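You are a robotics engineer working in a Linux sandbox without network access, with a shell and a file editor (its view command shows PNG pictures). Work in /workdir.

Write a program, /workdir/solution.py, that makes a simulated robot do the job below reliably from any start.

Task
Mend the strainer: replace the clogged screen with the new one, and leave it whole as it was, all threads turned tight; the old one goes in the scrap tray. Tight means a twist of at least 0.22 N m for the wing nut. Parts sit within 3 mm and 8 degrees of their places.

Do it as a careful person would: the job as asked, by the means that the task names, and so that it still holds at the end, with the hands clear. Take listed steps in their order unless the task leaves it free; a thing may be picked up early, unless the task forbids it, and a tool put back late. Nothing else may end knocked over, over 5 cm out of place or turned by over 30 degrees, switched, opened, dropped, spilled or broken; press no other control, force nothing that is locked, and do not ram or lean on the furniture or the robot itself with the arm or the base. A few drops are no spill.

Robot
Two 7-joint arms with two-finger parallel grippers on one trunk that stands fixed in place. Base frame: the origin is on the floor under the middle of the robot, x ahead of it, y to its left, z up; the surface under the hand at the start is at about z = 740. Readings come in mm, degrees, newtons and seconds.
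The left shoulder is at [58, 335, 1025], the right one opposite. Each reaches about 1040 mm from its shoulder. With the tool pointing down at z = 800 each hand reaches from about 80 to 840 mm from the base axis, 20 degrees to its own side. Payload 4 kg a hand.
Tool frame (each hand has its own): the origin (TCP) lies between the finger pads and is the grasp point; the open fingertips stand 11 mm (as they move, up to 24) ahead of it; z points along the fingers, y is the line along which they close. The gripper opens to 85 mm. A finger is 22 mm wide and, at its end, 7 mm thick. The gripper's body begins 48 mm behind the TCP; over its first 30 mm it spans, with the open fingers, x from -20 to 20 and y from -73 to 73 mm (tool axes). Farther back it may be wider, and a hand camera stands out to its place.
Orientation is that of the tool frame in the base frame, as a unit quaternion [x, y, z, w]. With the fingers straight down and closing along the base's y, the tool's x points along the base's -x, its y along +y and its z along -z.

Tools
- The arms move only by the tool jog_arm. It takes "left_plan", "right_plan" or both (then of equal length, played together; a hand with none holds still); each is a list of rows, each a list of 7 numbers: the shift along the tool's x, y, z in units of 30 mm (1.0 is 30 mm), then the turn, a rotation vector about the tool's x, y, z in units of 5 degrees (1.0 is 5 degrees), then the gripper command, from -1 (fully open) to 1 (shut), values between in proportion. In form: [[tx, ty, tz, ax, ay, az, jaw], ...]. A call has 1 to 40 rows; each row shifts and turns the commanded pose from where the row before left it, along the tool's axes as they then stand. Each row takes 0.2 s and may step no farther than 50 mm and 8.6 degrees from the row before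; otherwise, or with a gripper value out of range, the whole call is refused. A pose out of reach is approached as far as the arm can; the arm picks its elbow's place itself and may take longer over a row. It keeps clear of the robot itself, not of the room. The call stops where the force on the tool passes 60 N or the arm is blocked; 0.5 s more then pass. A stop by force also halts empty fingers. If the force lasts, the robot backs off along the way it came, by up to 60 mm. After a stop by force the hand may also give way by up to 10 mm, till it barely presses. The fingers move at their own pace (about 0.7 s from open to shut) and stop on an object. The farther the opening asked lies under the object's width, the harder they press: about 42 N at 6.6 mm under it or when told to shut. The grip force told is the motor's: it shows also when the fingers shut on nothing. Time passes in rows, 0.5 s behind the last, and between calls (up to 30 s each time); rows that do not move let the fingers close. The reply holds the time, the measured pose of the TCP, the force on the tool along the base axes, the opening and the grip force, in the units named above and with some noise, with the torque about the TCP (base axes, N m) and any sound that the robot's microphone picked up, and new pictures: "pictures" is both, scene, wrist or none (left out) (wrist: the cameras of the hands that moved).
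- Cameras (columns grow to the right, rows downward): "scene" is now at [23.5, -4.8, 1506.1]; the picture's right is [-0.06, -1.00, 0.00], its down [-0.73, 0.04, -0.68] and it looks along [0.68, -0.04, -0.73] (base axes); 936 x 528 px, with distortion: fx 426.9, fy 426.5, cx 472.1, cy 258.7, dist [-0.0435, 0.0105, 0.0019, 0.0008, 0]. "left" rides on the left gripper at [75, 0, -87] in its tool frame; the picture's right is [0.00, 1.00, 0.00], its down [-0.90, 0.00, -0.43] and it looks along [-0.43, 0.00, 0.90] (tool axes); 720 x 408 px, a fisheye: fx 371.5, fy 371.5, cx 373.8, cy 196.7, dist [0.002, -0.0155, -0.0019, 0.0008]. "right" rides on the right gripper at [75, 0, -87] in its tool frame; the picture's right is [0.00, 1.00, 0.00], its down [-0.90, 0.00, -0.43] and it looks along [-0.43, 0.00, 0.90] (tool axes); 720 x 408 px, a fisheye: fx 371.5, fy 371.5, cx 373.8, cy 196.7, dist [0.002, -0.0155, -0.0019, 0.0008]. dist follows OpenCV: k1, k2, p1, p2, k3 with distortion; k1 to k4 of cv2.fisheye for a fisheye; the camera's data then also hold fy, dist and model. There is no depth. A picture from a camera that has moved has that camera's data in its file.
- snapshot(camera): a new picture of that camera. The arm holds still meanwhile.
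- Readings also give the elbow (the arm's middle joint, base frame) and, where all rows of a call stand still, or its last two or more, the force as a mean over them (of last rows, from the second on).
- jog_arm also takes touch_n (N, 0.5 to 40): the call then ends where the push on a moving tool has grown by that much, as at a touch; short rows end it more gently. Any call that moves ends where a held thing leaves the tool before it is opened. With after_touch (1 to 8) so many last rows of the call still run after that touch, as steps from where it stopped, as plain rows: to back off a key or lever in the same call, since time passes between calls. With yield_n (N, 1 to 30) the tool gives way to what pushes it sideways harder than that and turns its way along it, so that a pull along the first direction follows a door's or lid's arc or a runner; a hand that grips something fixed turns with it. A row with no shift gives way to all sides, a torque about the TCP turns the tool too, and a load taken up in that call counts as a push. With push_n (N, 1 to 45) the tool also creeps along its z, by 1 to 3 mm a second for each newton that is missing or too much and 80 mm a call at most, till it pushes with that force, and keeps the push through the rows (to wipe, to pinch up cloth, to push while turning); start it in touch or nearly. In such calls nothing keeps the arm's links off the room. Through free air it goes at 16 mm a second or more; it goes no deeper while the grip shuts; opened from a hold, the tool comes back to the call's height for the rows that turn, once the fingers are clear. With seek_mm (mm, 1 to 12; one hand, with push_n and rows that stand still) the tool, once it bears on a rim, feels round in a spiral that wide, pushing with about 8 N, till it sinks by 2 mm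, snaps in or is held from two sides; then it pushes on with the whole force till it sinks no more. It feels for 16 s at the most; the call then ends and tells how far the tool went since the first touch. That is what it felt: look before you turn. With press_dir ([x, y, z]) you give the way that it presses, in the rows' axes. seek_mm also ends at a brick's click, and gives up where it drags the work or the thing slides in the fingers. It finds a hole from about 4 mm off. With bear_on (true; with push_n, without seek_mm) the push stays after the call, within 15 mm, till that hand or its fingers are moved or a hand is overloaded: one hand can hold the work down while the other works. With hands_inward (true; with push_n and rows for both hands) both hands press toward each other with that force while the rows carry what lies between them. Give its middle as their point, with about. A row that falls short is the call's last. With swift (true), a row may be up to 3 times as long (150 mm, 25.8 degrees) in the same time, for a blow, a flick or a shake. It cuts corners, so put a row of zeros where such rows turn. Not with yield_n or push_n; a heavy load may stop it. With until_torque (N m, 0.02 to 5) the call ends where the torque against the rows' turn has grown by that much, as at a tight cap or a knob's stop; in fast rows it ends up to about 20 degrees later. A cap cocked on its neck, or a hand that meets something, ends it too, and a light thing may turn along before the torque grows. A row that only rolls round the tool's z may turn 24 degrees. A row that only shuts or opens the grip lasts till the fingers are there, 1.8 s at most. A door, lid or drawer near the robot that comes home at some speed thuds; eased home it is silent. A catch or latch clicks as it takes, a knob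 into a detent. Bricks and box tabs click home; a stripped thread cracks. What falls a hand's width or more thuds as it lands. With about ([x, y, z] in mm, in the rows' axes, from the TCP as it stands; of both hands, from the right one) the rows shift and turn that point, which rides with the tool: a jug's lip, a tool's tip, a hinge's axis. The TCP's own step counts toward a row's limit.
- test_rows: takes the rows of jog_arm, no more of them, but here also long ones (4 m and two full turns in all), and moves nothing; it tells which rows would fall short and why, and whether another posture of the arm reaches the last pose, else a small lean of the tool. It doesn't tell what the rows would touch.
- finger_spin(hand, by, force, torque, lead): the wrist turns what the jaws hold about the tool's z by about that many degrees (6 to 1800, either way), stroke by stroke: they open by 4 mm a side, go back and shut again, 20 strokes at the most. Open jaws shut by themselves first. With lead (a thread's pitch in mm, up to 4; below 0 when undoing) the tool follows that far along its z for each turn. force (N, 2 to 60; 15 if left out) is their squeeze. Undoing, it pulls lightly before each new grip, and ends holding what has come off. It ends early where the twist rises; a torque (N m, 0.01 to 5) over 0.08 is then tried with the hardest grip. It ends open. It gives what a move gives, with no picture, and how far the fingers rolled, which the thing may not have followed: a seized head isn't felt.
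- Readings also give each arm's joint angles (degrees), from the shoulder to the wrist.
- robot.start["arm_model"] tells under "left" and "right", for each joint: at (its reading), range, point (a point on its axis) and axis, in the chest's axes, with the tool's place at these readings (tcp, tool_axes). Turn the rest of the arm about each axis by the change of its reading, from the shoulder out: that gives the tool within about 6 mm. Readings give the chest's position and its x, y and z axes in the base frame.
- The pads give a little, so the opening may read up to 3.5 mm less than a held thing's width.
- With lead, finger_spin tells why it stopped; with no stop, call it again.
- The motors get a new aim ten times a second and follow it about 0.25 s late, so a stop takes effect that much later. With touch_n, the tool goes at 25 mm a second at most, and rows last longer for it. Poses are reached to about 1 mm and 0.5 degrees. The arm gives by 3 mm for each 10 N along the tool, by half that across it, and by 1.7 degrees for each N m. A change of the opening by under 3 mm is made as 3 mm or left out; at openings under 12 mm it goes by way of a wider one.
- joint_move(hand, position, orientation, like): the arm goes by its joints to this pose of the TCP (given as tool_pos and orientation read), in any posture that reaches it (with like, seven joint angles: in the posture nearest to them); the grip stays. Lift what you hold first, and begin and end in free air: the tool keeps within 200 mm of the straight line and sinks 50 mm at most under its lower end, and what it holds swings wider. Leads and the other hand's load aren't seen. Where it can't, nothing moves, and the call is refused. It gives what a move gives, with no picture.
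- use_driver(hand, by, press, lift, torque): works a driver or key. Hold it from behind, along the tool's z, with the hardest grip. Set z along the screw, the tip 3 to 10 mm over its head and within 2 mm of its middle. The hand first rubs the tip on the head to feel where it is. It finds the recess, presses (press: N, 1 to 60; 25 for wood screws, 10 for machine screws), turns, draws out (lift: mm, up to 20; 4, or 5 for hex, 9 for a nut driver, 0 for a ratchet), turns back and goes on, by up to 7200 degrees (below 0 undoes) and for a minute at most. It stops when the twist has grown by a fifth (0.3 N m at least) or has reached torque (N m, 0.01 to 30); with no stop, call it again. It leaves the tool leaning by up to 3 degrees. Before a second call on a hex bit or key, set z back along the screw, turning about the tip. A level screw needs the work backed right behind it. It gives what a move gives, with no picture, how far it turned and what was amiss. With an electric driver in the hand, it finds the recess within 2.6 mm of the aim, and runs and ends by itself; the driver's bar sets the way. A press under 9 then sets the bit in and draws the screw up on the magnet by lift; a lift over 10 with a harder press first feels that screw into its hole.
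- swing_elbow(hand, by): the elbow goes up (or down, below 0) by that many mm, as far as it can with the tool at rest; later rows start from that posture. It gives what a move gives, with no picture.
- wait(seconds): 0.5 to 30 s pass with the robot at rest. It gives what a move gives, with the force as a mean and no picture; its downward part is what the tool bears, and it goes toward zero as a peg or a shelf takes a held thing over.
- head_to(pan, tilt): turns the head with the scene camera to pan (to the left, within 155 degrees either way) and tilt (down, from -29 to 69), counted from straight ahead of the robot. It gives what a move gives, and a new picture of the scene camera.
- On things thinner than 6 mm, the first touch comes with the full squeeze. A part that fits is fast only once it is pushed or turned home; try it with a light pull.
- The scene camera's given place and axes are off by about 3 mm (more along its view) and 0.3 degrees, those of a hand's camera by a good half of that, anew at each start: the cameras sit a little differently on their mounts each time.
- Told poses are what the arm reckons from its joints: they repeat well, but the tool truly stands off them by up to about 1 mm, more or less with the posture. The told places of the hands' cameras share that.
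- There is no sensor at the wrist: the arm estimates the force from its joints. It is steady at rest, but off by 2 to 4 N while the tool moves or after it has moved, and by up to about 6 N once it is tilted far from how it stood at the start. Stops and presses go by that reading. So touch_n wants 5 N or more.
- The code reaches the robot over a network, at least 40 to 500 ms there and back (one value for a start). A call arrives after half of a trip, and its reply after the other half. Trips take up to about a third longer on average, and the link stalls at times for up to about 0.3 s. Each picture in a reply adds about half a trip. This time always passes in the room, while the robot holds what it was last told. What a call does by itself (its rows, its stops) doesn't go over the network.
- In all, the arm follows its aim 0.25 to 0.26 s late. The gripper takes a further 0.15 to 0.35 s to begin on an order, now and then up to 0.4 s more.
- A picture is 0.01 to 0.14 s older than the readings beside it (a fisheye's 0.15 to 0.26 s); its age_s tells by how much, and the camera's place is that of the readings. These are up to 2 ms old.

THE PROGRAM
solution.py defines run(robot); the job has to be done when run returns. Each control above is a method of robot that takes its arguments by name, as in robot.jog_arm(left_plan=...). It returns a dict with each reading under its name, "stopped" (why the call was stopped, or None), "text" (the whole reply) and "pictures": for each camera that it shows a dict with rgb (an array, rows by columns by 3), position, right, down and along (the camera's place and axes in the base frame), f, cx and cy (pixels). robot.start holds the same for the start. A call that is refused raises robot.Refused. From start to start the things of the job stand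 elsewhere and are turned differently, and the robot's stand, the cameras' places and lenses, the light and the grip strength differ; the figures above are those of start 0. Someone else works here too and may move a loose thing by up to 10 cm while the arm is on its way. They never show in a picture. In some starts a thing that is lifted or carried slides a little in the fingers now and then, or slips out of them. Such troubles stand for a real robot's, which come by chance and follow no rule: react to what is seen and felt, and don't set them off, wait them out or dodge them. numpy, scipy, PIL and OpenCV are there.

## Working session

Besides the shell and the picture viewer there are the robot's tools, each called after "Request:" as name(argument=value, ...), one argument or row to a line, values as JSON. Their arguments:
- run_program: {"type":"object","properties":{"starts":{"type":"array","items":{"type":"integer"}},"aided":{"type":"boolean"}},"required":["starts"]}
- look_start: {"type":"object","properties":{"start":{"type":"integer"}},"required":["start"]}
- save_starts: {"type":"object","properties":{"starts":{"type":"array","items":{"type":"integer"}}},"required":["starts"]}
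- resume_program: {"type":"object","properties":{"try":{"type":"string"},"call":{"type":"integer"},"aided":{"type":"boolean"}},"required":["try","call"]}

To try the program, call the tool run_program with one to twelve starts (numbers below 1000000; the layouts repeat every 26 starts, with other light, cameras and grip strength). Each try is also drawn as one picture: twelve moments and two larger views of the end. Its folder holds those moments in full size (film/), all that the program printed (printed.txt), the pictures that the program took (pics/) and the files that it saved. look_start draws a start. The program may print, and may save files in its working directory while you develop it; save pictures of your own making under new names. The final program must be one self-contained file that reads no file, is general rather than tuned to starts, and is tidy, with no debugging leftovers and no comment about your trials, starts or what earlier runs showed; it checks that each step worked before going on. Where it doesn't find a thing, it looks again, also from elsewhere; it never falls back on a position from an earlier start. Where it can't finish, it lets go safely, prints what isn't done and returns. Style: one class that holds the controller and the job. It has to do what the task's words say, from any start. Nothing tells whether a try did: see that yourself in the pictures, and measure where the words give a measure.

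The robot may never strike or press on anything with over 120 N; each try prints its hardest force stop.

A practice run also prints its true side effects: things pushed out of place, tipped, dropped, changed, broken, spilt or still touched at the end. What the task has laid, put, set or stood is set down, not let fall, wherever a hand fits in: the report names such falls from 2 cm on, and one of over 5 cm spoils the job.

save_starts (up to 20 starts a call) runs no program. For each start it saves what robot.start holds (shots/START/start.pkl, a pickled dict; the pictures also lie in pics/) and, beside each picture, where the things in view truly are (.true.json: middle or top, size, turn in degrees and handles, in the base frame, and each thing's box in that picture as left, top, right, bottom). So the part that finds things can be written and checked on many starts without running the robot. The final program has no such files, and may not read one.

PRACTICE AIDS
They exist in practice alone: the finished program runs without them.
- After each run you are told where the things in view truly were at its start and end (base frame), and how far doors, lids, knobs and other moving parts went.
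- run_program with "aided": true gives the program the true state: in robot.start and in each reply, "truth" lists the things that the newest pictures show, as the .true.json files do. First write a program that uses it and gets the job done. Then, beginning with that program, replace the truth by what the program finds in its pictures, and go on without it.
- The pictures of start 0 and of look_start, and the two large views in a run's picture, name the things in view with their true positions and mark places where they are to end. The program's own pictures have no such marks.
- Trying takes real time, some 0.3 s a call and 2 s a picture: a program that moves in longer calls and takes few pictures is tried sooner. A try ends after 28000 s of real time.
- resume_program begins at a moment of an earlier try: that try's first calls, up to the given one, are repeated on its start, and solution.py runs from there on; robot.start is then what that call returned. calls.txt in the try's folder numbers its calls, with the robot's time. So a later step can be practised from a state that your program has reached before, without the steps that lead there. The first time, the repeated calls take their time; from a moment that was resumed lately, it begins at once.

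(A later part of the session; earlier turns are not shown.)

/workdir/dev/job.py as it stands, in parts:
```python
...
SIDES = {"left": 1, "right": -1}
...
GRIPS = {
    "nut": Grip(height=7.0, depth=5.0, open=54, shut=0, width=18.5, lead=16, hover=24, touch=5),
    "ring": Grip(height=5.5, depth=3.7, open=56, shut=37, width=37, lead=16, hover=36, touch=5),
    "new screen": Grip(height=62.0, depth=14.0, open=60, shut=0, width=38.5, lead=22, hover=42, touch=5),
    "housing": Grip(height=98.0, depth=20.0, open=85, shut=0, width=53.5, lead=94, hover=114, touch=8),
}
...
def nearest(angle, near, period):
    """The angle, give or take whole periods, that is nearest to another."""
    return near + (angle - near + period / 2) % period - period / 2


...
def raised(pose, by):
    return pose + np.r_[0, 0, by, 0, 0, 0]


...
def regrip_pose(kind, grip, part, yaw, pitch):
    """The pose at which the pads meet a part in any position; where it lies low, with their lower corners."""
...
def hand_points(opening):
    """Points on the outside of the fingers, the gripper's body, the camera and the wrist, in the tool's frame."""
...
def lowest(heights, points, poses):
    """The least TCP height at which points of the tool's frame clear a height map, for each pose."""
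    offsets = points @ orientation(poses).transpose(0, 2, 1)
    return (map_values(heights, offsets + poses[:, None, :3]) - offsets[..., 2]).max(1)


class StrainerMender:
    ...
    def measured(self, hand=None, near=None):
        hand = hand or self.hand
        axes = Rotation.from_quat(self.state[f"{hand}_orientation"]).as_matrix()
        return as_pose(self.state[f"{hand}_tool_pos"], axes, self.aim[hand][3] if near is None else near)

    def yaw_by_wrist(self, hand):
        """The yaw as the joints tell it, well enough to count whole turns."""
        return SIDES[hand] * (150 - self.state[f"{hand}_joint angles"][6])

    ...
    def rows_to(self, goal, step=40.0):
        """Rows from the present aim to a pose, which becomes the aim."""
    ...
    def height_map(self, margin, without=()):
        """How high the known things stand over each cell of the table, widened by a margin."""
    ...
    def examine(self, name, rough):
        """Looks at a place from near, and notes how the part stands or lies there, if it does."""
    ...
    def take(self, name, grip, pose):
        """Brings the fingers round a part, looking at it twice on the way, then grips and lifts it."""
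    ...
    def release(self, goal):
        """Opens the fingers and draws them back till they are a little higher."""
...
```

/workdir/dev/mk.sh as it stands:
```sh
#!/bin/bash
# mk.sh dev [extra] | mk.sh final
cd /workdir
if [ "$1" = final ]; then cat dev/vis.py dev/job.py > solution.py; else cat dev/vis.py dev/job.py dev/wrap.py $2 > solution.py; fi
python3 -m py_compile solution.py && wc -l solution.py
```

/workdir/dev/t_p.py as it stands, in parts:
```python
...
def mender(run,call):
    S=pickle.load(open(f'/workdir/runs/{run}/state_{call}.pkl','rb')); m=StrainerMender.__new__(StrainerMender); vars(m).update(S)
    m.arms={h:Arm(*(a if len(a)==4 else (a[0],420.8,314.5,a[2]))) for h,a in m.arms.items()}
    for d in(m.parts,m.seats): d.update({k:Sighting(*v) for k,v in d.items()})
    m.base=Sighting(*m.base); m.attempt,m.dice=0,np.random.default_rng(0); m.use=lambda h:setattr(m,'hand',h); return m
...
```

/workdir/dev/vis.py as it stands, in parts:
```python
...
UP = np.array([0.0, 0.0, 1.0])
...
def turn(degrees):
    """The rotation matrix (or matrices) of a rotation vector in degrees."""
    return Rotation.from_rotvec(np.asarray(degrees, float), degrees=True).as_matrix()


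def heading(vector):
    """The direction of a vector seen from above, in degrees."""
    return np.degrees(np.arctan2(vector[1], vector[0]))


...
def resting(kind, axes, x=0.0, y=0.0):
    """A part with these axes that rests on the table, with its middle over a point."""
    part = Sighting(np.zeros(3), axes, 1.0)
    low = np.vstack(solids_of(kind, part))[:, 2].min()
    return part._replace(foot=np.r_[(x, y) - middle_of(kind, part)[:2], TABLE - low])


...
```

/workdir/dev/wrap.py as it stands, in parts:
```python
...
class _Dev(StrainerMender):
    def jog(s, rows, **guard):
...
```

```bash
cd /workdir; cat dev/wrap.py; echo ------; cat dev/e13.py; echo -----; cat dev/e14.py; echo ----; cat dev/mkres.py; echo ---; cat dev/sm.sh dev/sh.sh dev/lg.sh; ls runs | tail -30
```

```text
# ---- development wrapper (logging only) ----
import sys as _sys, pickle as _pickle, time as _time, traceback as _tb, os as _os
np.set_printoptions(precision=1, suppress=True, linewidth=220)
_TR = {'t': [], 'n': 0, 'time': 0}
_TN = {'nut': 'wing nut', 'ring': 'ring', 'new screen': 'new screen', 'old screen': 'clogged', 'housing': 'housing', 'tray': 'tray'}
def _truth(kind, foot):
    c = [t for t in _TR['t'] if (_TN[kind] in t['name'] or kind == 'ring' and 'gasket' in t['name']) and 'centre' in t]
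    if not c: return ''
    t = min(c, key=lambda t: np.linalg.norm(np.array(t['centre'][:2]) - foot[:2]))
    return f"T={t['centre']} z{t.get('foot_top_z')} yaw {t['yaw']} tilt {t['tilt']}"
def _watch(call):
    W = _TR.setdefault('w', {})
    for n in {t['name'] for t in _TR['t']}:
        now = [t for t in _TR['t'] if t['name'] == n and 'centre' in t]; old = W.setdefault(n, [])
        for t in now:
            v = np.r_[t['centre'], t['tilt']]
            if not any(np.linalg.norm(v[:2] - o[:2]) < 4 and abs(v[2] - o[2]) < 10 and abs(v[3] - o[3]) < 6 for o in old[-3:] if n == 'wing nut' or o is old[-1]):
                print(f"AT #{call} {n} {t['centre']} yaw {t['yaw']} tilt {t['tilt']}"); old.append(v)
class _Robot:
    def __init__(s, r): s.r = r; s.start = r.start; s.Refused = r.Refused; s.calls = 0
    def __getattr__(s, n):
        f = getattr(s.r, n)
        def call(**k):
            r = f(**k); s.calls += 1
            if r.get('pictures'): _TR['t'] = r.get('truth', []); _watch(s.calls)
            if 'time' in r: _TR['time'] = r['time']
            if n == 'jog_arm':
                h = 'left' if 'left_plan' in k else 'right'; m = _TR['m']
                ax = Rotation.from_quat(r[h + '_orientation']).as_matrix(); p = as_pose(r[h + '_tool_pos'], ax, m.aim[h][3])
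                ex = [l[:150] for l in r['text'].split('\n') if not l.startswith(('left_', 'right_', 'time', 'chest', 'head pan')) and 'joints allow' not in l and 'changed by as much' not in l]
                fr = _sys._getframe(3); fr = fr.f_back if fr.f_code.co_name == '<genexpr>' else fr; who = fr.f_code.co_name + '<' + fr.f_back.f_code.co_name
                print(f"  #{s.calls} {r['time']} {who} {h[0]}{len(k[h + '_plan'])} {p} d={(p - m.aim[h])[:4]} F={r[h + '_wrist_force']} Tz={r[h + '_wrist_torque'][2]} w={r[h + '_grip_width']} g={r[h + '_gripper_force']} J={[int(v) for v in r[h + '_joint angles']]}", ex or '')
            if n == 'joint_move': print(f'  #{s.calls} JOINT_MOVE', r[k['hand'] + '_joint angles'], r['stopped'])
            return r
        return call
def _logged(f):
    def g(pics, kind, part, ways, fine=True):
        s = f(pics, kind, part, ways, fine); pic = pics[0]; who = _sys._getframe(1).f_code.co_name; foot, axes = part[:2]
        if who not in ('scan', '<genexpr>', 'loosen'):
            print(f"FIT {who}<{_sys._getframe(2).f_code.co_name} pic{pic.get('n')} {kind} {s.score:.2f} foot={s.foot} d={s.foot - foot} hd={heading(s.axes[:, 0]):.1f} tilt={tilt_of(s):.0f} mid={middle_of(kind, s)} {_truth(kind, s.foot)}")
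            _TR['fits'].append((who, pic.get('n'), {k: pic[k] for k in ('position', 'right', 'down', 'along', 'f', 'fy', 'cx', 'cy', 'dist', 'model')}, kind, foot, axes, tuple(s), _TR['t']))
        return s
    return g
fit = _logged(fit)
def _scanlog(f):
    def g(pic, kind, rests, area, **k):
        r = f(pic, kind, rests, area, **k); sh = []
        for s in r:
            if not any(alike(s, o) for o in sh): sh.append(s)
        print('SCAN pic', _TR['n'], kind, *[f"{s.score:.2f}*{surround(pic, kind, s):.2f}@{middle_of(kind, s).round().astype(int)}t{tilt_of(s):.0f}h{heading(s.axes[:, 0]):.0f}" for s in sh[:4]], _truth(kind, r[0].foot) if r else '')
        _TR['scans'].append((_TR['n'], {k: pic[k] for k in CAMERA_DATA}, kind, np.array(area), [tuple(s) for s in r], _TR['t']))
        return r
    return g
scan = _scanlog(scan)
def _loosenlog(f):
    def g(pic, kind, part):
        s = f(pic, kind, part)
        print(f"LOOSE {kind} {part.score:.2f}->{s.score:.2f} mid={middle_of(kind, s).round()} tilt={tilt_of(s):.0f} h={heading(s.axes[:, 0]):.0f} xz={s.axes[2, 0]:.2f}")
        return s
    return g
loosen = _loosenlog(loosen)
_DROPS = {}
class _Dev(StrainerMender):
    def jog(s, rows, **guard):
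        fr = _sys._getframe(1); names = []
        while fr: names.append(fr.f_code.co_name); fr = fr.f_back
        if s.held and names[0] == 'travel' and 'let_go' not in names and 'shift' not in names:
            key = (s.held.name, [n for n in ('install', 'set_aside', 'scrap') if n in names or n == 'scrap'][0]); _TR['key'] = key
            if _DROPS.get(key):
                k = max(1, int(_DROPS[key].pop(0) * len(rows))); print('DROP', key, k, len(rows))
                s.opening[s.hand] = max(s.held.grip.open, 60)
                StrainerMender.jog(s, rows[:k] + [r[:6] + [s.jaw()] for r in rows[k:k + 4]] + s.still())
                s.aim[s.hand] = s.measured(near=s.yaw_by_wrist(s.hand))
                raise RuntimeError('practice drop')
        return StrainerMender.jog(s, rows, **guard)
def _hook(n):
    f = getattr(StrainerMender, n)
    def g(s, *a, **k):
        if n not in ('look', 'overview'): print(f"== {_TR['time']} {n}", *[x if isinstance(x, str) else x.__name__ for x in a if isinstance(x, str) or callable(x)])
        try: r = f(s, *a, **k)
        except RuntimeError as e: print('!!', n, e); raise
        if n in ('look', 'overview'):
            _TR['n'] += 1; r['n'] = _TR['n']; _os.makedirs('mine', exist_ok=True); cv2.imwrite(f"mine/{r['n']}.jpg", r['rgb'][..., ::-1], [cv2.IMWRITE_JPEG_QUALITY, 97, cv2.IMWRITE_JPEG_SAMPLING_FACTOR, 0x111111])
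        if n in ('choose_grip', 'free_spot'): print('   ->', r if n == 'choose_grip' else r.foot)
        if n == 'choose_shift' and r: print('   ->', r[0], r[1].width, r[2], r[3].foot, round(tilt_of(r[3])), np.array(r[4]))
        if n == 'examine': print('EXAM', a[0], *([f'{s.examined.score:.2f}', middle_of(kind_of(a[0]), s.examined), f't{tilt_of(s.examined):.0f} h{heading(s.examined.axes[:, 0]):.0f}'] if r else ['none']), _truth(kind_of(a[0]), a[1].foot))
        if n == 'choose_push' and r: print('   -> push', *r)
        if n == 'calibrate': print('   ->', s.mount[s.hand][0])
        if n == 'persist':
            print('STATE', s.robot.calls)
            _pickle.dump({k: ({a: tuple(b) if isinstance(b, tuple) else b for a, b in v.items()} if isinstance(v, dict) else tuple(v) if isinstance(v, Sighting) else v) for k, v in vars(s).items() if k not in ('robot', 'state', 'steps', 'prepare', 'examined')}, open(f'state_{s.robot.calls}.pkl', 'wb'))
        return r
    setattr(_Dev, n, g)
for _n in 'look overview calibrate prepare search examine back_on_seat choose_grip choose_shift free_spot take bring lay insert persist unscrew tighten let_go shift push choose_push'.split():
    if hasattr(StrainerMender, _n): _hook(_n)
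def run(robot):
    out = _sys.stdout; _sys.stdout = open('log.txt', 'w', buffering=1); _TR['fits'] = []; _TR['scans'] = []
    if '_STATE' in globals():
        m = _Dev.__new__(_Dev); m.robot = _Robot(robot); m.robot.calls = _CALL; m.state = dict(robot.start); vars(m).update(_STATE)
        for d in (m.parts, m.seats): d.update({k: Sighting(*v) for k, v in d.items()})
        m.arms = {h: Arm(*a) for h, a in m.arms.items()}; m.examined = None; m.attempt, m.dice = 0, np.random.default_rng(0); m.base = Sighting(*m.base); m.steps = lambda: StrainerMender.steps(m)[_FROM + 1:]
        if 'left_tool_pos' not in m.state: m.state.update(m.robot.wait(seconds=0.5))
    else: m = _Dev(_Robot(robot))
    _TR['m'] = m
    try: (globals().get('_test') or _Dev.mend)(m)
    except Exception: _tb.print_exc(file=_sys.stdout)
    _pickle.dump(_TR['fits'], open('fits.pkl', 'wb')); _pickle.dump(_TR['scans'], open('scans.pkl', 'wb')); _sys.stdout = out
    L = open('log.txt').read().split('\n')
    print('\n'.join([l[:90] for l in L if l.startswith(('Not done', 'Trouble', 'Traceback')) and 'practice drop' not in l or 'Error' in l][:4]))
------
def _test(m):
    rng = np.random.default_rng(int(abs(m.state['left_tool_pos'][0] * 10 + m.state['right_tool_pos'][2] * 1000)))
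    keys = [(n, 'set_aside') for n in (*NUTS, 'housing', 'ring')] + [('old screen', 'scrap')] + [(n, 'install') for n in (*NUTS, 'housing', 'ring', 'new screen')]
    for i in rng.permutation(len(keys))[:3]: _DROPS[keys[i]] = [rng.uniform(0.1, 0.9)]
    print('PLAN', _DROPS)
    m.mend()
-----
_DROPS.update({('ring','set_aside'):[0.35],('old screen','scrap'):[0.3]})
def _test(m):
    for w,a,n in m.steps()[:2]: m.persist(a,n)
----
# mkres.py run_dir call step_index [extra code file] -> dev/x.py
import sys,pickle,numpy as np
S=pickle.load(open(f'{sys.argv[1]}/state_{sys.argv[2]}.pkl','rb'))
S['arms']={h:(a if len(a)==4 else (a[0],420.8,a[1]-420.8,a[2])) for h,a in S['arms'].items()}
for n in sys.argv[5:]: S['parts'][n.split('=')[0]]=(np.array(eval(n.split('=')[1]),float),np.eye(3),1.)
open('/workdir/dev/x.py','w').write(f'''
_STATE=_pickle.loads({pickle.dumps(S)!r})
_FROM={sys.argv[3]}
_CALL={sys.argv[2]}
'''+(open(sys.argv[4]).read() if len(sys.argv)>4 else ''))
print(S['arms'],S['parts'].keys(),S['hand'])
---
#!/bin/bash
# sm.sh run... : one line per trouble
for r in "$@"; do echo "## $r"; awk '/^DROP/{print; d=1} /^AT/&&d{l[++n]=$0} /^Trouble/&&!/practice/{t=substr($0,14,70); if(t!=p) print t; p=t} /^Not done/{print substr($0,1,60)} /Error/{print} /^== .* shift/{printf "s"} /^== .* push/{printf "P"}' $r/log.txt | tr '\n' ';' | sed "s/[()']//g" | cut -c1-700; echo; done
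#!/bin/bash
# sh.sh run [width] : the story of the troubles
grep -n -E "^(AT|Trouble|DROP|EXAM|Not done|Traceback|== [0-9.]+ (persist|shift|back_on)|   -> (left|right|push) |FIT sight<take|FIT sight_seated<back)|Error" $1/log.txt | sed 's/  */ /g; s/\[ /[/g; s/ z\[[^]]*\]//; s/foot=\[[^]]*\] //; s/\.0\b//g' | cut -c1-${2:-210}
#!/bin/bash
# lg.sh run_dir [sed range] : compact log
sed -n "${2:-1,\$}p" $1/log.txt | sed 's/ J=\[[^]]*\]//; s/  */ /g; s/\[ /[/g' | cut -c1-${3:-200}
025_start113
025_start114
025_start115
026_start116
026_start117
026_start118
026_start119
026_start120
026_start121
026_start122
026_start123
027_start121
028_start124
028_start125
028_start126
028_start127
028_start128
028_start129
028_start130
028_start131
029_start132
029_start133
029_start134
029_start135
029_start136
029_start137
029_start138
029_start139
029_start140
029_start141
```

```bash
cd /workdir; dev/sh.sh runs/029_start137 230 | sed -n '/DROP.*housing/,$p' | head -60; ls runs/029_start137 | head -30
```

```text
669:DROP ('housing', 'install') 10 14
672:Trouble with the housing: practice drop.
676:== 1082.2 back_on_seat housing
681:AT #468 strainer housing [452, 82, 766] yaw -54 tilt 89
682:FIT sight_seated<back_on_seat pic81 housing 0.07 d=[-0.8 0. -8.5] hd=83.5 tilt=0 mid=[629.3 88.8 862.5] T=[452, 82, 766] yaw -54 tilt 89
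697:EXAM housing 0.54 [451.9 81.8 766.4] t87 h-54 T=[452, 82, 766] yaw -54 tilt 89
698:== 1161.2 shift housing
704: -> left 47.5 [462.6 89.8 771.9 36.4 30. 0. ] [419.7 109.1 740.2] 0 [36.4 -57.5 0. ]
723:Trouble with the housing: something is in its way.
741:AT #501 strainer housing [405, 97, 795] yaw -39 tilt 180
755:EXAM housing 0.69 [404.5 97.1 795. ] t180 h141 T=[405, 97, 795] yaw -39 tilt 180
756:== 1273.1 shift housing
762: -> left 47.5 [401. 92.8 804.6 231.2 -50. 0. ] [474.4 100.4 767.1] 90 [171.2 40. 0. ]
785:AT #527 strainer housing [422, 113, 766] yaw -99 tilt 89
795:EXAM housing 0.55 [422.3 113.5 766.1] t88 h-99 T=[422, 113, 766] yaw -99 tilt 89
796:== 1354.3 shift housing
802: -> left 47.5 [423.7 113.2 772.2 -9. 30. 0. ] [420.2 108.6 740.1] 0 [51. -58.2 0. ]
826:AT #551 strainer housing [415, 68, 766] yaw -9 tilt 89
836:EXAM housing 0.62 [414.4 68.3 767.5] t86 h-10 T=[415, 68, 766] yaw -9 tilt 89
837:== 1425.3 shift housing
843: -> left 47.5 [416.6 82.7 773.2 80.4 20. 0. ] [423.3 113.8 742.6] 6 [50.4 -60. 0. ]
862:Trouble with the housing: something is in its way.
880:AT #579 strainer housing [436, 129, 795] yaw -27 tilt 180
894:EXAM housing 0.68 [435.6 128.9 795. ] t180 h153 T=[436, 129, 795] yaw -27 tilt 180
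895:== 1534.2 shift housing
901: -> left 47.5 [438.1 133.8 804.6 63.2 -50. 0. ] [469.1 83.9 767.1] 90 [153.2 40. 0. ]
924:AT #605 strainer housing [427, 100, 766] yaw 63 tilt 89
934:EXAM housing 0.55 [427.5 99. 766.3] t89 h-117 T=[427, 100, 766] yaw 63 tilt 89
935:== 1609.5 shift housing
941: -> right 47.5 [438.5 93.5 771.4 -26.9 40. 0. ] [420.2 108.9 740.1] 0 [-56.9 -48.5 0. ]
961:Trouble with the housing: something is in its way.
980:AT #635 strainer housing [432, 91, 795] yaw 46 tilt 180
994:EXAM housing 0.55 [432. 91.1 795. ] t180 h46 T=[432, 91, 795] yaw 46 tilt 180
995:== 1728.5 shift housing
1001: -> right 47.5 [428. 95. 816.6 -224.1 -50. 0. ] [473.3 95.3 767.1] 90 [-194.1 40. 0. ]
1020:Trouble with the housing: something is in its way.
1038:AT #666 strainer housing [488, 110, 766] yaw 72 tilt 89
1039:AT #666 new screen [698, -69, 759] yaw -104 tilt 90
1040:AT #666 screen gasket [939, 103, 744] yaw 92 tilt 0
1054:EXAM housing 0.60 [487.3 109.2 766.3] t88 h-108 T=[488, 110, 766] yaw 72 tilt 89
1055:== 1849.3 shift housing
1061: -> right 47.5 [489.7 108.4 772.9 -18.2 20. 0. ] [421. 101.6 743.2] 8 [-78.2 -60. 0. ]
1087:AT #695 strainer housing [421, 193, 766] yaw 28 tilt 89
1097:EXAM housing 0.55 [420.6 192.5 766.3] t88 h-151 T=[421, 193, 766] yaw 28 tilt 89
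1098:== 1919.1 shift housing
1104: -> left 47.5 [427.5 179.7 772.4 298.8 20. 0. ] [415.9 102.8 743.1] 8 [238.8 -60. 0. ]
1130:AT #721 strainer housing [448, 180, 766] yaw -8 tilt 89
1140:EXAM housing 0.58 [447. 179.1 766.3] t89 h172 T=[448, 180, 766] yaw -8 tilt 89
1141:== 1993.3 shift housing
1147: -> left 47.5 [445.1 165.9 772.2 261.9 30. 0. ] [429.8 398.7 740.1] 0 [291.9 -58.6 0. ]
1167:Trouble with the housing: something is in its way.
1186:AT #751 strainer housing [424, 415, 795] yaw 7 tilt 180
1200:EXAM housing 0.70 [424.2 414.3 795. ] t180 h7 T=[424, 415, 795] yaw 7 tilt 180
1201:== 2111 shift housing
1207: -> left 47.5 [423.5 419.8 804.6 97.3 -50. 0. ] [484.6 405.7 767.1] 90 [187.3 40. 0. ]
1227:AT #774 strainer housing [431, 404, 766] yaw 97 tilt 89
1237:EXAM housing 0.52 [432. 403.1 766.1] t88 h-83 T=[431, 404, 766] yaw 97 tilt 89
1238:== 2179.8 shift housing
1244: -> left 47.5 [439.4 404. 772.7 187.2 20. 0. ] [470.5 87.1 764.3] 88 [157.2 20. 0. ]
1265:AT #795 strainer housing [420, 106, 766] yaw 67 tilt 89
calls.txt
film
film.png
fits.pkl
log.txt
mine
pics
printed.txt
scans.pkl
solution.py
state_1071.pkl
state_117.pkl
state_200.pkl
state_220.pkl
state_239.pkl
state_34.pkl
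state_351.pkl
state_432.pkl
state_450.pkl
```

View /workdir/start0/pics/000_scene.png

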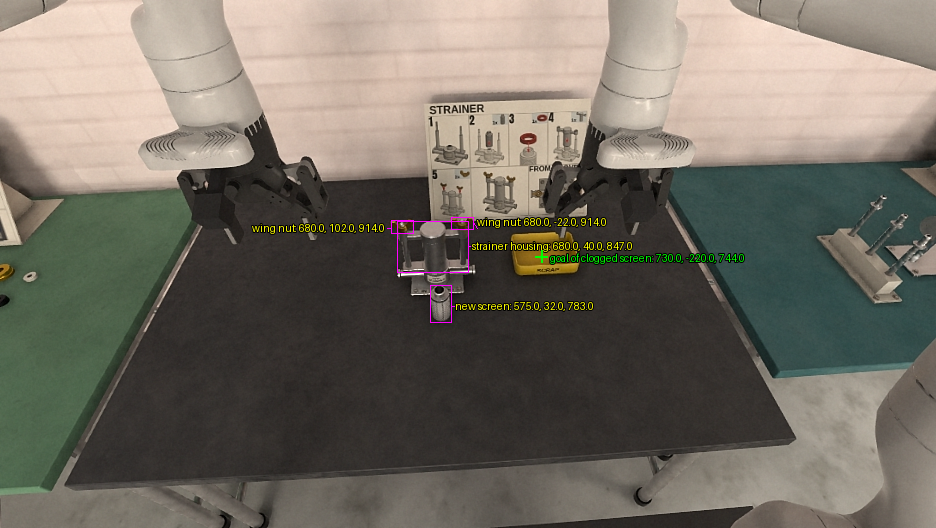

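```bash
cd /workdir; dev/lg.sh runs/029_start137 698,742 220; dev/lg.sh runs/029_start137 796,826 220
```

```text
== 1161.2 shift housing
== 1161.2 choose_shift housing
== 1161.2 free_spot housing
 -> [464. 141.7 764. ]
== 1161.2 free_spot housing
 -> [474. 431.7 764. ]
 -> left 47.5 [462.6 89.8 771.9 36.4 30. 0. ] [419.7 109.1 740.2] 0 [36.4 -57.5 0. ]
== 1161.2 take housing
 #478 1163.0 take<g l1 [400.6 225.9 1102. -0.1 -0.2 0.1] d=[0.3 -0.1 -0.1 0. ] F=[-0.5, -0.6, 1.4] Tz=-0.11 w=62.5 g=0.1 
 #479 1165.6 travel<take l10 [462.9 89.4 908. 36.5 30.1 -0.1] d=[0.3 -0.4 0. 0. ] F=[-2.6, 1.5, 2.6] Tz=-0.35 w=62.5 g=0.1 
 #480 1166.6 take<g l2 [462.8 89.4 908.2 36.5 30.1 -0.1] d=[0.2 -0.4 0.2 0. ] F=[-2.3, 0.5, 3.0] Tz=-0.28 w=62.5 g=0.0 
 #481 1173.0 settle<take l29 [464.1 89.8 772.9 36.5 30.1 -0.1] d=[1.5 -0. 1. 0. ] F=[-1.8, -1.1, 3.1] Tz=-0.28 w=62.5 g=0.0 
 #482 1173.9 settle<take l2 [462.9 89.6 773.1 36.5 30.1 -0.1] d=[0.3 -0.2 1.2 0. ] F=[-1.8, -1.6, 2.1] Tz=-0.29 w=62.5 g=0.0 
 #483 1174.9 settle<take l2 [463. 89.6 772.3 36.5 30.1 -0.1] d=[0.4 -0.2 0.4 0. ] F=[-2.7, -0.9, 2.8] Tz=-0.37 w=62.5 g=0.1 
 #484 1176.4 take<g l2 [463. 89.6 772.3 36.3 29.9 -0.2] d=[0.4 -0.2 0.4 -0.1] F=[-2.5, -0.7, 3.0] Tz=-0.39 w=48.8 g=26.9 
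 #485 1177.8 lift<take l4 [463. 89.5 791.7 36.5 30.1 -0.1] d=[0.4 -0.3 -0.2 0. ] F=[-2.5, -0.4, -0.9] Tz=-0.35 w=48.5 g=24.4 
== 1177.8 bring
 #486 1182.4 travel<bring l20 [425.5 112.6 907.7 36.3 -57.2 -0. ] d=[0.1 0.4 -0.3 -0.2] F=[0.0, -1.5, -3.8] Tz=-0.21 w=48.5 g=25.3 
== 1182.4 lay
 #487 1183.4 lower<<genexpr> l2 [425.3 112.5 907.5 36. -57.7 -0.2] d=[-0.1 0.2 -0.5 -0.1] F=[-0.6, -2.1, -3.7] Tz=-0.19 w=48.5 g=24.8 
 #488 1188.3 settle<<genexpr> l25 [425.4 112.3 813. 36.3 -57.4 -0.2] d=[-0. -0. 21.1 0.1] F=[0.9, -1.4, -3.4] Tz=-0.5 w=48.5 g=24.8 
 #489 1189.3 lower<<genexpr> l2 [425.5 112.1 813.4 36.1 -57.4 -0.4] d=[0.1 -0.2 0.4 -0. ] F=[1.0, -1.5, -3.4] Tz=-0.51 w=48.5 g=25.5 
 #490 1190.4 settle<<genexpr> l6 [425.6 112.1 812.3 36.1 -57.8 -0.3] d=[0.2 -0.2 20.4 -0.1] F=[0.9, -2.3, -1.6] Tz=-0.57 w=48.5 g=25.2 
!! lay something is in its way
!! shift something is in its way
Trouble with the housing: something is in its way.
== 1190.4 let_go
== 1190.4 free_spot housing
 -> [419.5 108.8 740.2]
== 1190.4 bring
 #491 1192.4 travel<bring l7 [425.9 111.8 908.3 36.1 -57.8 -0.3] d=[0.5 -0.5 0.3 0. ] F=[-0.8, -2.0, -3.7] Tz=-0.37 w=48.5 g=25.2 
== 1192.4 lay
 #492 1193.4 lower<<genexpr> l2 [425.9 111.9 908.2 36.1 -57.8 -0.2] d=[0.5 -0.4 0.2 -0. ] F=[-0.7, -1.9, -3.7] Tz=-0.36 w=48.5 g=25.0 
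 #493 1198.4 settle<<genexpr> l25 [424.9 110.9 812.2 36. -57.7 -0.3] d=[-0.5 -1.4 20.3 -0. ] F=[0.7, -0.8, -2.6] Tz=-0.3 w=48.5 g=25.4 
 #494 1199.4 lower<<genexpr> l2 [425.9 113.1 812.4 36. -57.6 -0.4] d=[0.5 0.8 0.2 -0. ] F=[1.6, -2.3, -2.5] Tz=-0.5 w=48.5 g=24.5 
 #495 1200.5 settle<<genexpr> l6 [426.1 113.2 812.3 35.9 -57.8 -0.4] d=[0.7 0.9 20.4 -0.2] F=[1.5, -1.6, -1.8] Tz=-0.42 w=48.5 g=24.9 
!! lay something is in its way
 #496 1201.4 lower<let_go l2 [426. 113.1 812.3 35.9 -57.8 -0.4] d=[0.3 -0.2 0. 0. ] F=[1.5, -1.7, -2.2] Tz=-0.42 w=48.5 g=24.6 
 #497 1202.5 settle<<genexpr> l6 [426.1 113.2 812.2 35.8 -58.1 -0.3] d=[0.4 -0.1 20.3 -0.1] F=[-0.3, -1.7, -2.2] Tz=-0.34 w=48.5 g=25.0 
 #498 1203.6 let_go<g l1 [426.2 113.2 812.4 35.8 -58.1 -0.3] d=[0.1 0. 0.2 0. ] F=[-0.7, -1.7, 1.2] Tz=-0.3 w=62.0 g=0.1 
 #499 1205.0 let_go<g l4 [425.3 112.6 842.1 35.8 -58.1 -0.3] d=[-0.8 -0.6 -0.1 0. ] F=[-0.1, -1.6, 0.1] Tz=-0.32 w=62.0 g=0.1 
== 1205.0 search housing
 #500 1208.6 travel<park l14 [377.9 479.5 1081.7 36. 0.3 0. ] d=[-2.1 -0.5 1.7 0.2] F=[-1.9, -1.6, 0.6] Tz=-0.06 w=62.0 g=0.0 
AT #501 strainer housing [405.0, 97.0, 795.0] yaw -39.0 tilt 180
SCAN pic 85 housing 0.70*0.97@[403 98 795]t180h141 0.37*0.95@[423 127 767]t90h-40 0.36*0.88@[637 -119 795]t180h10 0.31*0.97@[373 66 767]t90h138 T=[405.0, 97.0, 795.0] z[740.0, 851.0] yaw -39.0 tilt 180
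== 1354.3 shift housing
== 1354.3 choose_shift housing
== 1354.3 free_spot housing
 -> [474.2 99.8 764.5]
== 1354.3 free_spot housing
 -> [484.2 389.8 764.5]
 -> left 47.5 [423.7 113.2 772.2 -9. 30. 0. ] [420.2 108.6 740.1] 0 [51. -58.2 0. ]
== 1354.3 take housing
 #532 1356.2 take<g l1 [400.7 226.2 1101.5 0.1 0.3 -0.2] d=[0. -0.1 -0.1 0. ] F=[-1.4, -2.0, 1.8] Tz=-0.04 w=62.5 g=0.1 
 #533 1358.6 travel<take l7 [422. 113.5 918.9 -9.3 29.6 0.3] d=[-1.7 0.3 -1.1 -0.2] F=[-2.5, 0.5, 2.8] Tz=-0.13 w=62.5 g=0.1 
 #534 1359.6 take<g l2 [422.2 113.5 919.4 -9.3 29.6 0.3] d=[-1.5 0.3 -0.6 -0.2] F=[-2.5, 0.5, 2.6] Tz=-0.14 w=62.5 g=0.0 
 #535 1366.3 settle<take l31 [421. 113.8 770.6 -9.1 29.6 0.3] d=[-2.7 0.6 -1.6 -0.1] F=[-0.6, -1.5, 2.8] Tz=0.15 w=62.5 g=0.0 
 #536 1367.3 settle<take l2 [421.9 114. 771.6 -9.1 29.6 0.3] d=[-1.8 0.8 -0.6 -0.1] F=[-2.1, -0.6, 2.3] Tz=0.08 w=62.5 g=0.1 
 #537 1368.2 settle<take l2 [422.8 113.1 771.2 -9.3 29.6 0.3] d=[-0.9 -0.1 -1. -0.2] F=[-1.9, -0.6, 2.4] Tz=0.05 w=62.5 g=0.1 
 #538 1369.2 settle<take l2 [424. 113.1 771.6 -9.1 29.6 0.3] d=[0.3 -0.1 -0.6 -0.1] F=[-1.6, -0.1, 2.2] Tz=-0.02 w=62.5 g=0.0 
 #539 1371.3 take<g l2 [424. 113.1 771.5 -9.3 29.6 0.4] d=[0.3 -0.1 -0.7 -0.2] F=[-1.1, 0.1, 2.0] Tz=-0.04 w=48.8 g=26.7 
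 #540 1372.6 lift<take l4 [424.4 113.1 791.7 -9.3 29.6 0.3] d=[0.7 -0.1 -0.5 -0.2] F=[-2.8, 0.5, -2.3] Tz=-0.09 w=48.5 g=25.1 
== 1372.6 bring
 #541 1379.7 travel<bring l29 [422.6 113.6 919.9 51. -58.2 -0.1] d=[-0.7 1. -0.1 -0. ] F=[-1.3, -2.4, -4.1] Tz=-0.15 w=48.5 g=25.9 
== 1379.7 lay
 #542 1380.7 lower<<genexpr> l2 [422.6 113.4 919.7 51. -58.6 0.1] d=[-0.8 0.5 -0.3 0. ] F=[-1.4, -1.6, -3.3] Tz=-0.05 w=48.5 g=25.1 
 #543 1386.2 settle<<genexpr> l25 [423.2 113.1 804.8 51. -58.7 -0. ] d=[-0.2 0.2 1.2 0. ] F=[0.9, -2.0, -2.1] Tz=-0.33 w=48.5 g=25.1 
 #544 1387.2 settle<<genexpr> l2 [422.8 112.8 804. 51. -58.7 -0. ] d=[-0.6 -0.1 0.4 0. ] F=[1.6, -2.1, -2.1] Tz=-0.39 w=48.5 g=25.1 
 #545 1388.1 settle<<genexpr> l2 [423.9 113.7 803.7 51. -58.7 -0. ] d=[0.5 0.8 0.1 0. ] F=[0.6, -2.2, -2.5] Tz=-0.28 w=48.5 g=24.8 
 #546 1389.1 settle<<genexpr> l2 [423.5 112.5 803.6 51. -58.7 -0. ] d=[0.1 -0.4 -0. 0. ] F=[0.8, -1.3, -3.8] Tz=-0.25 w=48.5 g=25.2 
 #547 1390.9 lower<<genexpr> l9 [423.1 112.3 797.3 51. -58.7 -0. ] d=[-0.3 -0.6 9.7 0. ] F=[1.4, -1.9, -0.8] Tz=-0.29 w=48.5 g=25.3 
 #548 1393.6 release<lay l9 [453.9 150.8 827.6 51. -58.7 -0. ] d=[-0.2 0.2 0.3 0. ] F=[-0.8, -3.6, 0.0] Tz=-0.25 w=62.0 g=0.0 
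== 1393.6 examine housing
 #549 1395.0 look_closely<examine l1 [453.8 151.9 827.5 51. -58.7 -0. ] d=[-0.3 1.3 0.2 0. ] F=[-0.7, -3.6, -0.1] Tz=-0.27 w=85.2 g=0.2 
 #550 1399.6 travel<look_closely l20 [373. 107.4 969.1 -0.2 14.9 -0.1] d=[0. -0.8 0.1 -0.2] F=[0.1, -0.6, 2.0] Tz=-0.13 w=85.2 g=0.0 
AT #551 strainer housing [415.0, 68.0, 766.0] yaw -9.0 tilt 89
```

```bash
cd /workdir; for r in runs/02[689]_start*; do grep -H -A8 -E "^== [0-9.]+ shift housing" $r/log.txt | grep -E -- "-> (left|right)" | head -4 | sed 's/  */ /g; s/runs.//; s/log.txt//' | cut -c1-150; done; sed -n 1,5p runs/029_start137/calls.txt | cut -c1-300; grep -n -E "^4(7[5-9]|8[0-9]|9[0-9])" runs/029_start137/calls.txt | cut -c1-160
```

```text
026_start120/- -> right 53.5 [ 389.9 -61.3 838.2 -270.3 0. 0. ] [ 390. -280.6 740. ] 0 [-270.3 0. 0. ]
026_start120/- -> right 47.5 [ 521.3 -285.6 775.3 -199. 30. 0. ] [ 428.8 -309.6 740.7] 2 [-229. -60. 0.]
026_start120/- -> right 47.5 [ 521.1 -285.2 774.8 -199. 30. 0. ] [ 429.1 -309.8 740.5] 1 [-229. -60. 0.]
026_start120/- -> right 47.5 [ 521.1 -285.2 775.3 -199.2 30. 0. ] [ 428.8 -309.6 740.7] 2 [-229.2 -60. 0. ]
026_start123/- -> left 47.5 [437.8 89.1 772.1 -0.1 30. 0. ] [410.3 79.6 740.2] 0 [ 59.9 -58. 0. ]
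026_start123/- -> left 47.5 [448.4 88.6 771.1 -0.1 40. 0. ] [410. 79.3 740.2] 0 [ -0.1 -47.6 0. ]
026_start123/- -> left 47.5 [437.9 89.2 772.2 -0.1 30. 0. ] [410.4 79.5 740.2] 0 [ 59.9 -57.7 0. ]
026_start123/- -> left 47.5 [438.1 88.7 772.2 -0.3 30. 0. ] [410.4 79.5 740.2] 0 [ 59.7 -57.7 0. ]
028_start124/- -> left 47.5 [522.4 54.4 774. 310.9 0. 0. ] [444. 129.3 766.5] 90 [190.9 0. 0. ]
028_start124/- -> left 47.5 [401.2 122.2 773.8 11.2 20. 0. ] [394.2 133.5 742.7] 7 [ 41.2 -60. 0. ]
028_start130/- -> left 47.5 [479.8 143.7 772.5 180.2 30. 0. ] [430.1 148.3 740.1] 0 [210.2 -58.6 0. ]
028_start130/- -> left 47.5 [436.3 158.3 773.1 204.9 30. 0. ] [400. 138.4 740. ] 0 [204.9 -59.6 0. ]
028_start130/- -> left 47.5 [505.6 148.2 772.8 175.5 30. 0. ] [429.9 148.6 740.1] 0 [205.5 -59.1 0. ]
028_start130/- -> left 47.5 [477.3 191.4 772.7 228.1 30. 0. ] [429.6 148.8 740.2] 1 [228.1 -57.1 0. ]
029_start132/- -> left 47.5 [349.2 298.9 773.2 2.4 0. 0. ] [494.9 312.2 764.5] 88 [2.4 0. 0. ]
029_start132/- -> left 47.5 [485.6 404.7 772.1 72.4 30. 0. ] [439.6 309.7 740.2] 0 [ 72.4 -58. 0. ]
029_start132/- -> left 47.5 [439.3 298.8 774. 64.5 20. 0. ] [441.9 315.4 742.6] 6 [ 64.5 -60. 0. ]
029_start132/- -> left 47.5 [432.4 288.2 805.5 259.2 40. 0. ] [491.9 327.7 767.1] 90 [ 19.2 -50. 0. ]
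029_start136/- -> left 47.5 [352.4 102.6 806.3 195.6 30. 0. ] [478.5 138.2 767.1] 90 [ 45.6 -60. 0. ]
029_start136/- -> left 47.5 [353.4 102.3 804.6 16.2 -50. 0. ] [493.4 85.8 767.1] 90 [166.2 40. 0. ]
029_start136/- -> left 47.5 [465. 97.6 772.7 -13.5 30. 0. ] [440.5 98.4 740.3] 1 [ 46.5 -56.2 0. ]
029_start136/- -> left 47.5 [422.4 80.8 805.5 33.2 40. 0. ] [486. 129. 767.1] 90 [ 33.2 -50. 0. ]
029_start137/- -> left 47.5 [462.6 89.8 771.9 36.4 30. 0. ] [419.7 109.1 740.2] 0 [ 36.4 -57.5 0. ]
029_start137/- -> left 47.5 [401. 92.8 804.6 231.2 -50. 0. ] [474.4 100.4 767.1] 90 [171.2 40. 0. ]
029_start137/- -> left 47.5 [423.7 113.2 772.2 -9. 30. 0. ] [420.2 108.6 740.1] 0 [ 51. -58.2 0. ]
029_start137/- -> left 47.5 [416.6 82.7 773.2 80.4 20. 0. ] [423.3 113.8 742.6] 6 [ 50.4 -60. 0. ]
1 5.7 s jog_arm
2 6.5 s jog_arm
3 8.1 s jog_arm
4 8.2 s snapshot
5 10.6 s jog_arm
475:475 1134.1 s snapshot
476:476 1158.2 s jog_arm
477:477 1161.2 s joint_move
478:478 1163.0 s jog_arm
479:479 1165.6 s jog_arm
480:480 1166.6 s jog_arm
481:481 1173.0 s jog_arm
482:482 1173.9 s jog_arm
483:483 1174.9 s jog_arm
484:484 1176.4 s jog_arm
485:485 1177.8 s jog_arm
486:486 1182.4 s jog_arm
487:487 1183.4 s jog_arm
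488:488 1188.3 s jog_arm
489:489 1189.3 s jog_arm
490:490 1190.4 s jog_arm
491:491 1192.4 s jog_arm
492:492 1193.4 s jog_arm
493:493 1198.4 s jog_arm
494:494 1199.4 s jog_arm
495:495 1200.5 s jog_arm
496:496 1201.4 s jog_arm
497:497 1202.5 s jog_arm
498:498 1203.6 s jog_arm
499:499 1205.0 s jog_arm
```

```bash
cd /workdir; cat dev/t_p.py; cat dev/dv.py | head -60
```

```text
import pickle,numpy as np,sys,time,collections
exec(open('/workdir/dev/vis.py').read()); exec(open('/workdir/dev/job.py').read())
np.set_printoptions(precision=0,suppress=True,linewidth=200)
def mender(run,call):
    S=pickle.load(open(f'/workdir/runs/{run}/state_{call}.pkl','rb')); m=StrainerMender.__new__(StrainerMender); vars(m).update(S)
    m.arms={h:Arm(*(a if len(a)==4 else (a[0],420.8,314.5,a[2]))) for h,a in m.arms.items()}
    for d in(m.parts,m.seats): d.update({k:Sighting(*v) for k,v in d.items()})
    m.base=Sighting(*m.base); m.attempt,m.dice=0,np.random.default_rng(0); m.use=lambda h:setattr(m,'hand',h); return m
if __name__=='__main__':
    rng=np.random.default_rng(0)
    for name,tilt,call,spread in (('left nut',118,118,130),('left nut',0,118,130),('housing',90,232,110),('new screen',90,273,130),('ring',0,251,130)):
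        if len(sys.argv)>2 and name not in sys.argv[2]: continue
        m=mender('021_start104',call); kind=kind_of(name); C=collections.Counter(); t=time.time(); bad=[]
        if name=='left nut': m.parts.pop(name)
        P0=dict(m.parts); H=m.height_map(0,[name])
        while sum(C.values())<int(sys.argv[1]):
            xy=m.base.foot[:2]+(-90,0)+rng.normal(0,spread,2)*(0.5,0.8); p=resting(kind,turn(rng.uniform(0,360)*UP)@turn((tilt-2.5*(kind=='housing'),0,0))@turn((0,0,rng.choice([-12,12])*(kind=='housing'))),*xy)
            if xy[0]<280 or map_values(H,np.vstack(solids_of(kind,p))).max()>TABLE: continue
            m.parts=dict(P0); m.parts[name]=p; seq=''; tr=[]
            for k in range(6):
                tr.append((*(middle_of(kind,m.parts[name])[:2]).round().astype(int).tolist(),round(heading(m.parts[name].axes[:,0]))))
                if m.stands(name) and m.choose_grip(name,m.seats[name]): break
                c=m.choose_shift(name)
                if not c:
                    o=m.blocker(name)
                    if o: seq+='N'; m.parts[o]=m.choose_shift(o)[3]; continue
                    c=m.choose_push(name)
                    if c: seq+='P'; m.parts[name]=m.parts[name]._replace(foot=m.parts[name].foot+0.9*c[2][:3]); continue
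                    seq+='X'; bad.append((*(middle_of(kind,m.parts[name])[:2]-m.base.foot[:2]).round().astype(int).tolist(),round(heading(m.parts[name].axes[:,0])))); break
                hand,grip,pose,goal,ang=c
                seq+='U' if tilt_of(goal)<25 and not m.stands(name) else 's'
                m.parts[name]=goal if tilt_of(goal)>25 else resting(kind,turn(heading(goal.axes[:,0])*UP),*goal.foot[:2])
            C[seq]+=1
            if len(seq)>4: print(seq,tr,{k:v.foot.round().tolist() for k,v in m.parts.items() if k in('tray','new screen','right nut')},m.base.foot)
        print(name,tilt,dict(C),round(time.time()-t),*bad,flush=True)
import sys,json,glob,os,pickle,time
sys.path.insert(0,'/workdir/dev')
import numpy as np, cv2
np.set_printoptions(precision=2,suppress=True,linewidth=200)
def load(f):
    p=json.load(open(f[:-4]+'.json')); p['rgb']=cv2.imread(f)[...,::-1].copy(); p['file']=f
    p.setdefault('model','pinhole'); return p
CAMAX=np.array([[0,1,0],[-0.903,0,-0.4297],[-0.4297,0,0.903]])
def toolpose(p):
    A=np.array([p['right'],p['down'],p['along']]); R=A.T@CAMAX
    return np.array(p['position'])-R@np.array([75,0,-87.]),R
def intool(p):
    q=dict(p); q['position']=np.array([75,0,-87.]); q['right'],q['down'],q['along']=CAMAX; return q
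def draw(p,pix,pad=25,sc=4,cols=None,g=0.7,size=None):
    pix=pix.reshape(-1,2); lo=np.floor(pix.min(0)-pad).astype(int); hi=np.ceil(pix.max(0)+pad).astype(int)
    if size: sc=size/max(hi-lo)
    M=np.array([[sc,0,-lo[0]*sc],[0,sc,-lo[1]*sc]],float)
    im=cv2.warpAffine((255*(p['rgb'][...,::-1]/255.)**g).astype(np.uint8),M,tuple(int(v) for v in (hi-lo)*sc),flags=cv2.INTER_CUBIC)
    for i,q in enumerate(pix): cv2.circle(im,tuple(int(round(v*16)) for v in (q-lo)*sc),12,(0,255,0) if cols is None else cols[i],-1,cv2.LINE_AA,4)
    return im
def mont(ims,cols,out,labels=None):
    h=max(i.shape[0] for i in ims); w=max(i.shape[1] for i in ims)
    W=np.zeros((h*((len(ims)+cols-1)//cols),w*cols,3),np.uint8)
    for k,i in enumerate(ims):
        i=i.copy()
        if labels: cv2.putText(i,str(labels[k]),(3,12),0,0.4,(0,255,255),1)
        W[(k//cols)*h:(k//cols)*h+i.shape[0],(k%cols)*w:(k%cols)*w+i.shape[1]]=i
    cv2.imwrite(out,W)
CAL={2:{'right':[-2.29,-1.4,4.27],'left':[-0.34,0.47,0.51]}}
def loadc(f,s=2):
    p=load(f); t,R=toolpose(p); p['tool']=(t,R)
    p['position']=np.array(p['position'])+R@np.array(CAL[s]['left' if 'left' in f else 'right']); return p
def show(p,kind,s,size=260,pad=12):
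    import vis
    sh=vis.SHAPES[kind]; S=np.concatenate([vis.silhouette(p,sh.solids,s.foot,s.axes)]+[r[0] for r in sh.rims])
    return draw(p,vis.project(p,S.mean(1)@s.axes.T+s.foot),pad=pad,size=size)
def fits(run):
    out=[]
    for who,n,cam,kind,foot,axes,s,tr in pickle.load(open(f'/workdir/runs/{run}/fits.pkl','rb')):
        p=dict(cam); p['rgb']=cv2.imread(f'/workdir/runs/{run}/mine/{n}.jpg')[...,::-1].copy(); p['n']=n
        out.append((who,p,kind,foot,axes,s,tr))
    return out
```

```bash
cd /workdir; cat > dev/t_h.py <<'E'
exec(open('/workdir/dev/t_p.py').read().split("if __name__")[0])
m=mender('021_start104',232)
for roll in (12,-12):
  p=resting('housing',turn(-90*UP)@turn((87.5,0,0))@turn((0,0,roll)),480,300); m.parts['housing']=p
  print(p.axes[:,2], p.foot)
  H=np.maximum(m.height_map(2), m.height_map(3,['housing']))
  for h in (58,61,64,66,68,70,72):
    g=GRIPS['housing']._replace(height=h,depth=14.,open=62,width=47.5,lead=20); out=[]
    for pitch in range(-40,41,10):
        pose=regrip_pose('housing',g,p,0.,pitch)
        out.append(lowest(H,hand_points(62),pose[None])[0]-pose[2])
    print(roll,h,np.array(out))
E
python3 dev/t_h.py
```

```text
[-1. -0.  0.] [535. 300. 764.]
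12 58 [ -3. -11. -12. -14. -16.  -1.   4.  18.  23.]
12 61 [ -3. -12. -13. -14. -16.  -1.  14.  18.  22.]
12 64 [ -3. -12. -13. -14.  -5.  10.  14.  18.  22.]
12 66 [ -4. -12. -13. -14.   7.  10.  14.  18.  22.]
12 68 [ -4. -12. -13. -14.   7.  10.  14.  18.  22.]
12 70 [22. 25. 27.  4.  7. 10. 14. 18. 22.]
12 72 [22. 25. 27. 29.  7. 10. 14. 18. 22.]
[-1. -0.  0.] [535. 300. 764.]
-12 58 [ -3. -11. -12. -14. -16.  -1.   4.  18.  23.]
-12 61 [ -3. -12. -13. -14. -16.  -1.  14.  18.  22.]
-12 64 [ -3. -12. -13. -14.  -5.  10.  14.  18.  22.]
-12 66 [ -4. -12. -13. -14.   7.  10.  14.  18.  22.]
-12 68 [ -4. -12. -13. -14.   7.  10.  14.  18.  22.]
-12 70 [22. 25. 27.  4.  7. 10. 14. 18. 22.]
-12 72 [22. 25. 27. 29.  7. 10. 14. 18. 22.]
```

```bash
cd /workdir; cat > dev/e15.py <<'E'
def _tr(m):
    r = m.robot.snapshot(camera='left'); t = [t for t in r['truth'] if 'housing' in t['name']]
    return [(x['centre'], x['tilt']) for x in t]
def _test(m):
    m.hand = 'left'
    for h in SIDES: m.aim[h] = m.measured(h, m.yaw_by_wrist(h))
    m.opening['left'] = 85
    m.parts['housing'] = resting('housing', turn(-54 * UP) @ turn((87.5, 0, 0)), 452, 82)
    for h, pitch, depth in ((56, 30, 14), (60, 20, 14), (66, 0, 14), (72, 0, 14), (50, 30, 20), (50, 0, 14)):
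        m.examine('housing', m.parts['housing']); p = m.parts['housing']
        g = GRIPS['housing']._replace(height=h, depth=depth, open=62, width=47.5, lead=12)
        yaw = nearest(heading(p.axes[:, 2]) + 180, 100, 360)
        m.take('housing', g, regrip_pose('housing', g, p, yaw, pitch))
        print('EXP', h, pitch, depth, m.state['left_gripper_force'], _tr(m))
        m.jog(m.rows_to(raised(m.aim['left'], 12), 5)); print('EXP', _tr(m))
        m.robot.wait(seconds=4); print('EXP', _tr(m))
        m.jog(m.rows_to(raised(m.aim['left'], -24), 3), touch_n=15); m.release(p)
E
python3 dev/mkres.py runs/029_start137 450 7 dev/e15.py >/dev/null; sed -i 's/^_CALL=450/_CALL=477/' dev/x.py; sed -i "s/if k not in ('robot', 'state', 'steps', 'prepare', 'examined')/if k not in ('robot', 'state', 'steps', 'prepare', 'examined', 'held')/; s/m.examined = None;/m.examined = m.held = None;/" dev/wrap.py; dev/mk.sh dev dev/x.py
```

```text
1499 solution.py
```

Request:
resume_program(
  try="029_start137",
  call=477,
  aided=true,
)

```text
start 137: the program ran to its end; ended at 1527 s after 131 calls; force stops 0; side effects: strainer screen was dropped, not set down; strainer housing was dropped, not set down; strainer old was dropped, not set down; picture: runs/030_start137/film.png
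truly, at the start (base frame, mm): new screen middle [677.0, 262.0, 783.0], turned 170.0 degrees; strainer housing middle [630.0, 90.0, 847.0], turned -90.0 degrees; wing nut middle [630.0, 152.0, 914.0], turned -90.0 degrees; wing nut middle [630.0, 28.0, 914.0], turned -90.0 degrees; scrap tray top [680.0, -170.0, 744.0], turned -90.0 degrees
truly, at the end (base frame, mm): new screen middle [630.0, 90.0, 835.0], turned 91.0 degrees; screen gasket middle [630.0, 90.0, 871.0], turned -87.0 degrees; strainer housing middle [452.0, 88.0, 766.0], turned -52.0 degrees; wing nut middle [530.0, 249.0, 752.0], turned -91.0 degrees; wing nut middle [512.0, -58.0, 752.0], turned -84.0 degrees; clogged screen middle [679.0, -171.0, 787.0], turned 6.0 degrees; scrap tray top [680.0, -170.0, 744.0], turned -90.0 degrees; scrap tray middle [680.0, -170.0, 757.0], turned -90.0 degrees
```

```bash
cd /workdir; grep -E "EXP|EXAM|Error|!!" runs/030_start137/log.txt | cut -c1-160
```

```text
EXAM housing 0.55 [451.5  82.  766.1] t88 h-53 T=[452.0, 82.0, 766.0] z[725.0, 806.0] yaw -54.0 tilt 89
EXP 56 30 14 25.5 [([452.0, 82.0, 775.0], 100)]
EXP [([451.0, 81.0, 785.0], 113)]
EXP [([451.0, 81.0, 785.0], 113)]
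EXAM housing 0.56 [451.8  84.6 766.3] t88 h-53 T=[452.0, 85.0, 766.0] z[725.0, 806.0] yaw -53.0 tilt 89
EXP 60 20 14 26.2 [([452.0, 85.0, 778.0], 89)]
EXP [([453.0, 85.0, 790.0], 89)]
EXP [([453.0, 85.0, 790.0], 89)]
EXAM housing 0.56 [452.6  85.8 766.2] t88 h-53 T=[453.0, 85.0, 766.0] z[725.0, 806.0] yaw -53.0 tilt 89
EXP 66 0 14 27.0 [([453.0, 86.0, 778.0], 89)]
EXP [([453.0, 86.0, 790.0], 89)]
EXP [([453.0, 86.0, 790.0], 89)]
EXAM housing 0.56 [452.4  86.1 766.6] t87 h-53 T=[452.0, 86.0, 766.0] z[725.0, 806.0] yaw -53.0 tilt 89
EXP 72 0 14 26.6 [([453.0, 86.0, 778.0], 89)]
EXP [([452.0, 86.0, 790.0], 89)]
EXP [([452.0, 86.0, 790.0], 89)]
EXAM housing 0.55 [451.9  86.3 766.4] t87 h-52 T=[452.0, 86.0, 766.0] z[725.0, 806.0] yaw -53.0 tilt 89
EXP 50 30 20 25.0 [([452.0, 87.0, 774.0], 98)]
EXP [([452.0, 86.0, 787.0], 98)]
EXP [([452.0, 87.0, 786.0], 98)]
EXAM housing 0.56 [452.2  89.3 766.1] t88 h-52 T=[452.0, 89.0, 766.0] z[725.0, 806.0] yaw -52.0 tilt 89
EXP 50 0 14 27.0 [([451.0, 89.0, 777.0], 89)]
EXP [([452.0, 89.0, 790.0], 89)]
EXP [([452.0, 89.0, 790.0], 89)]
```

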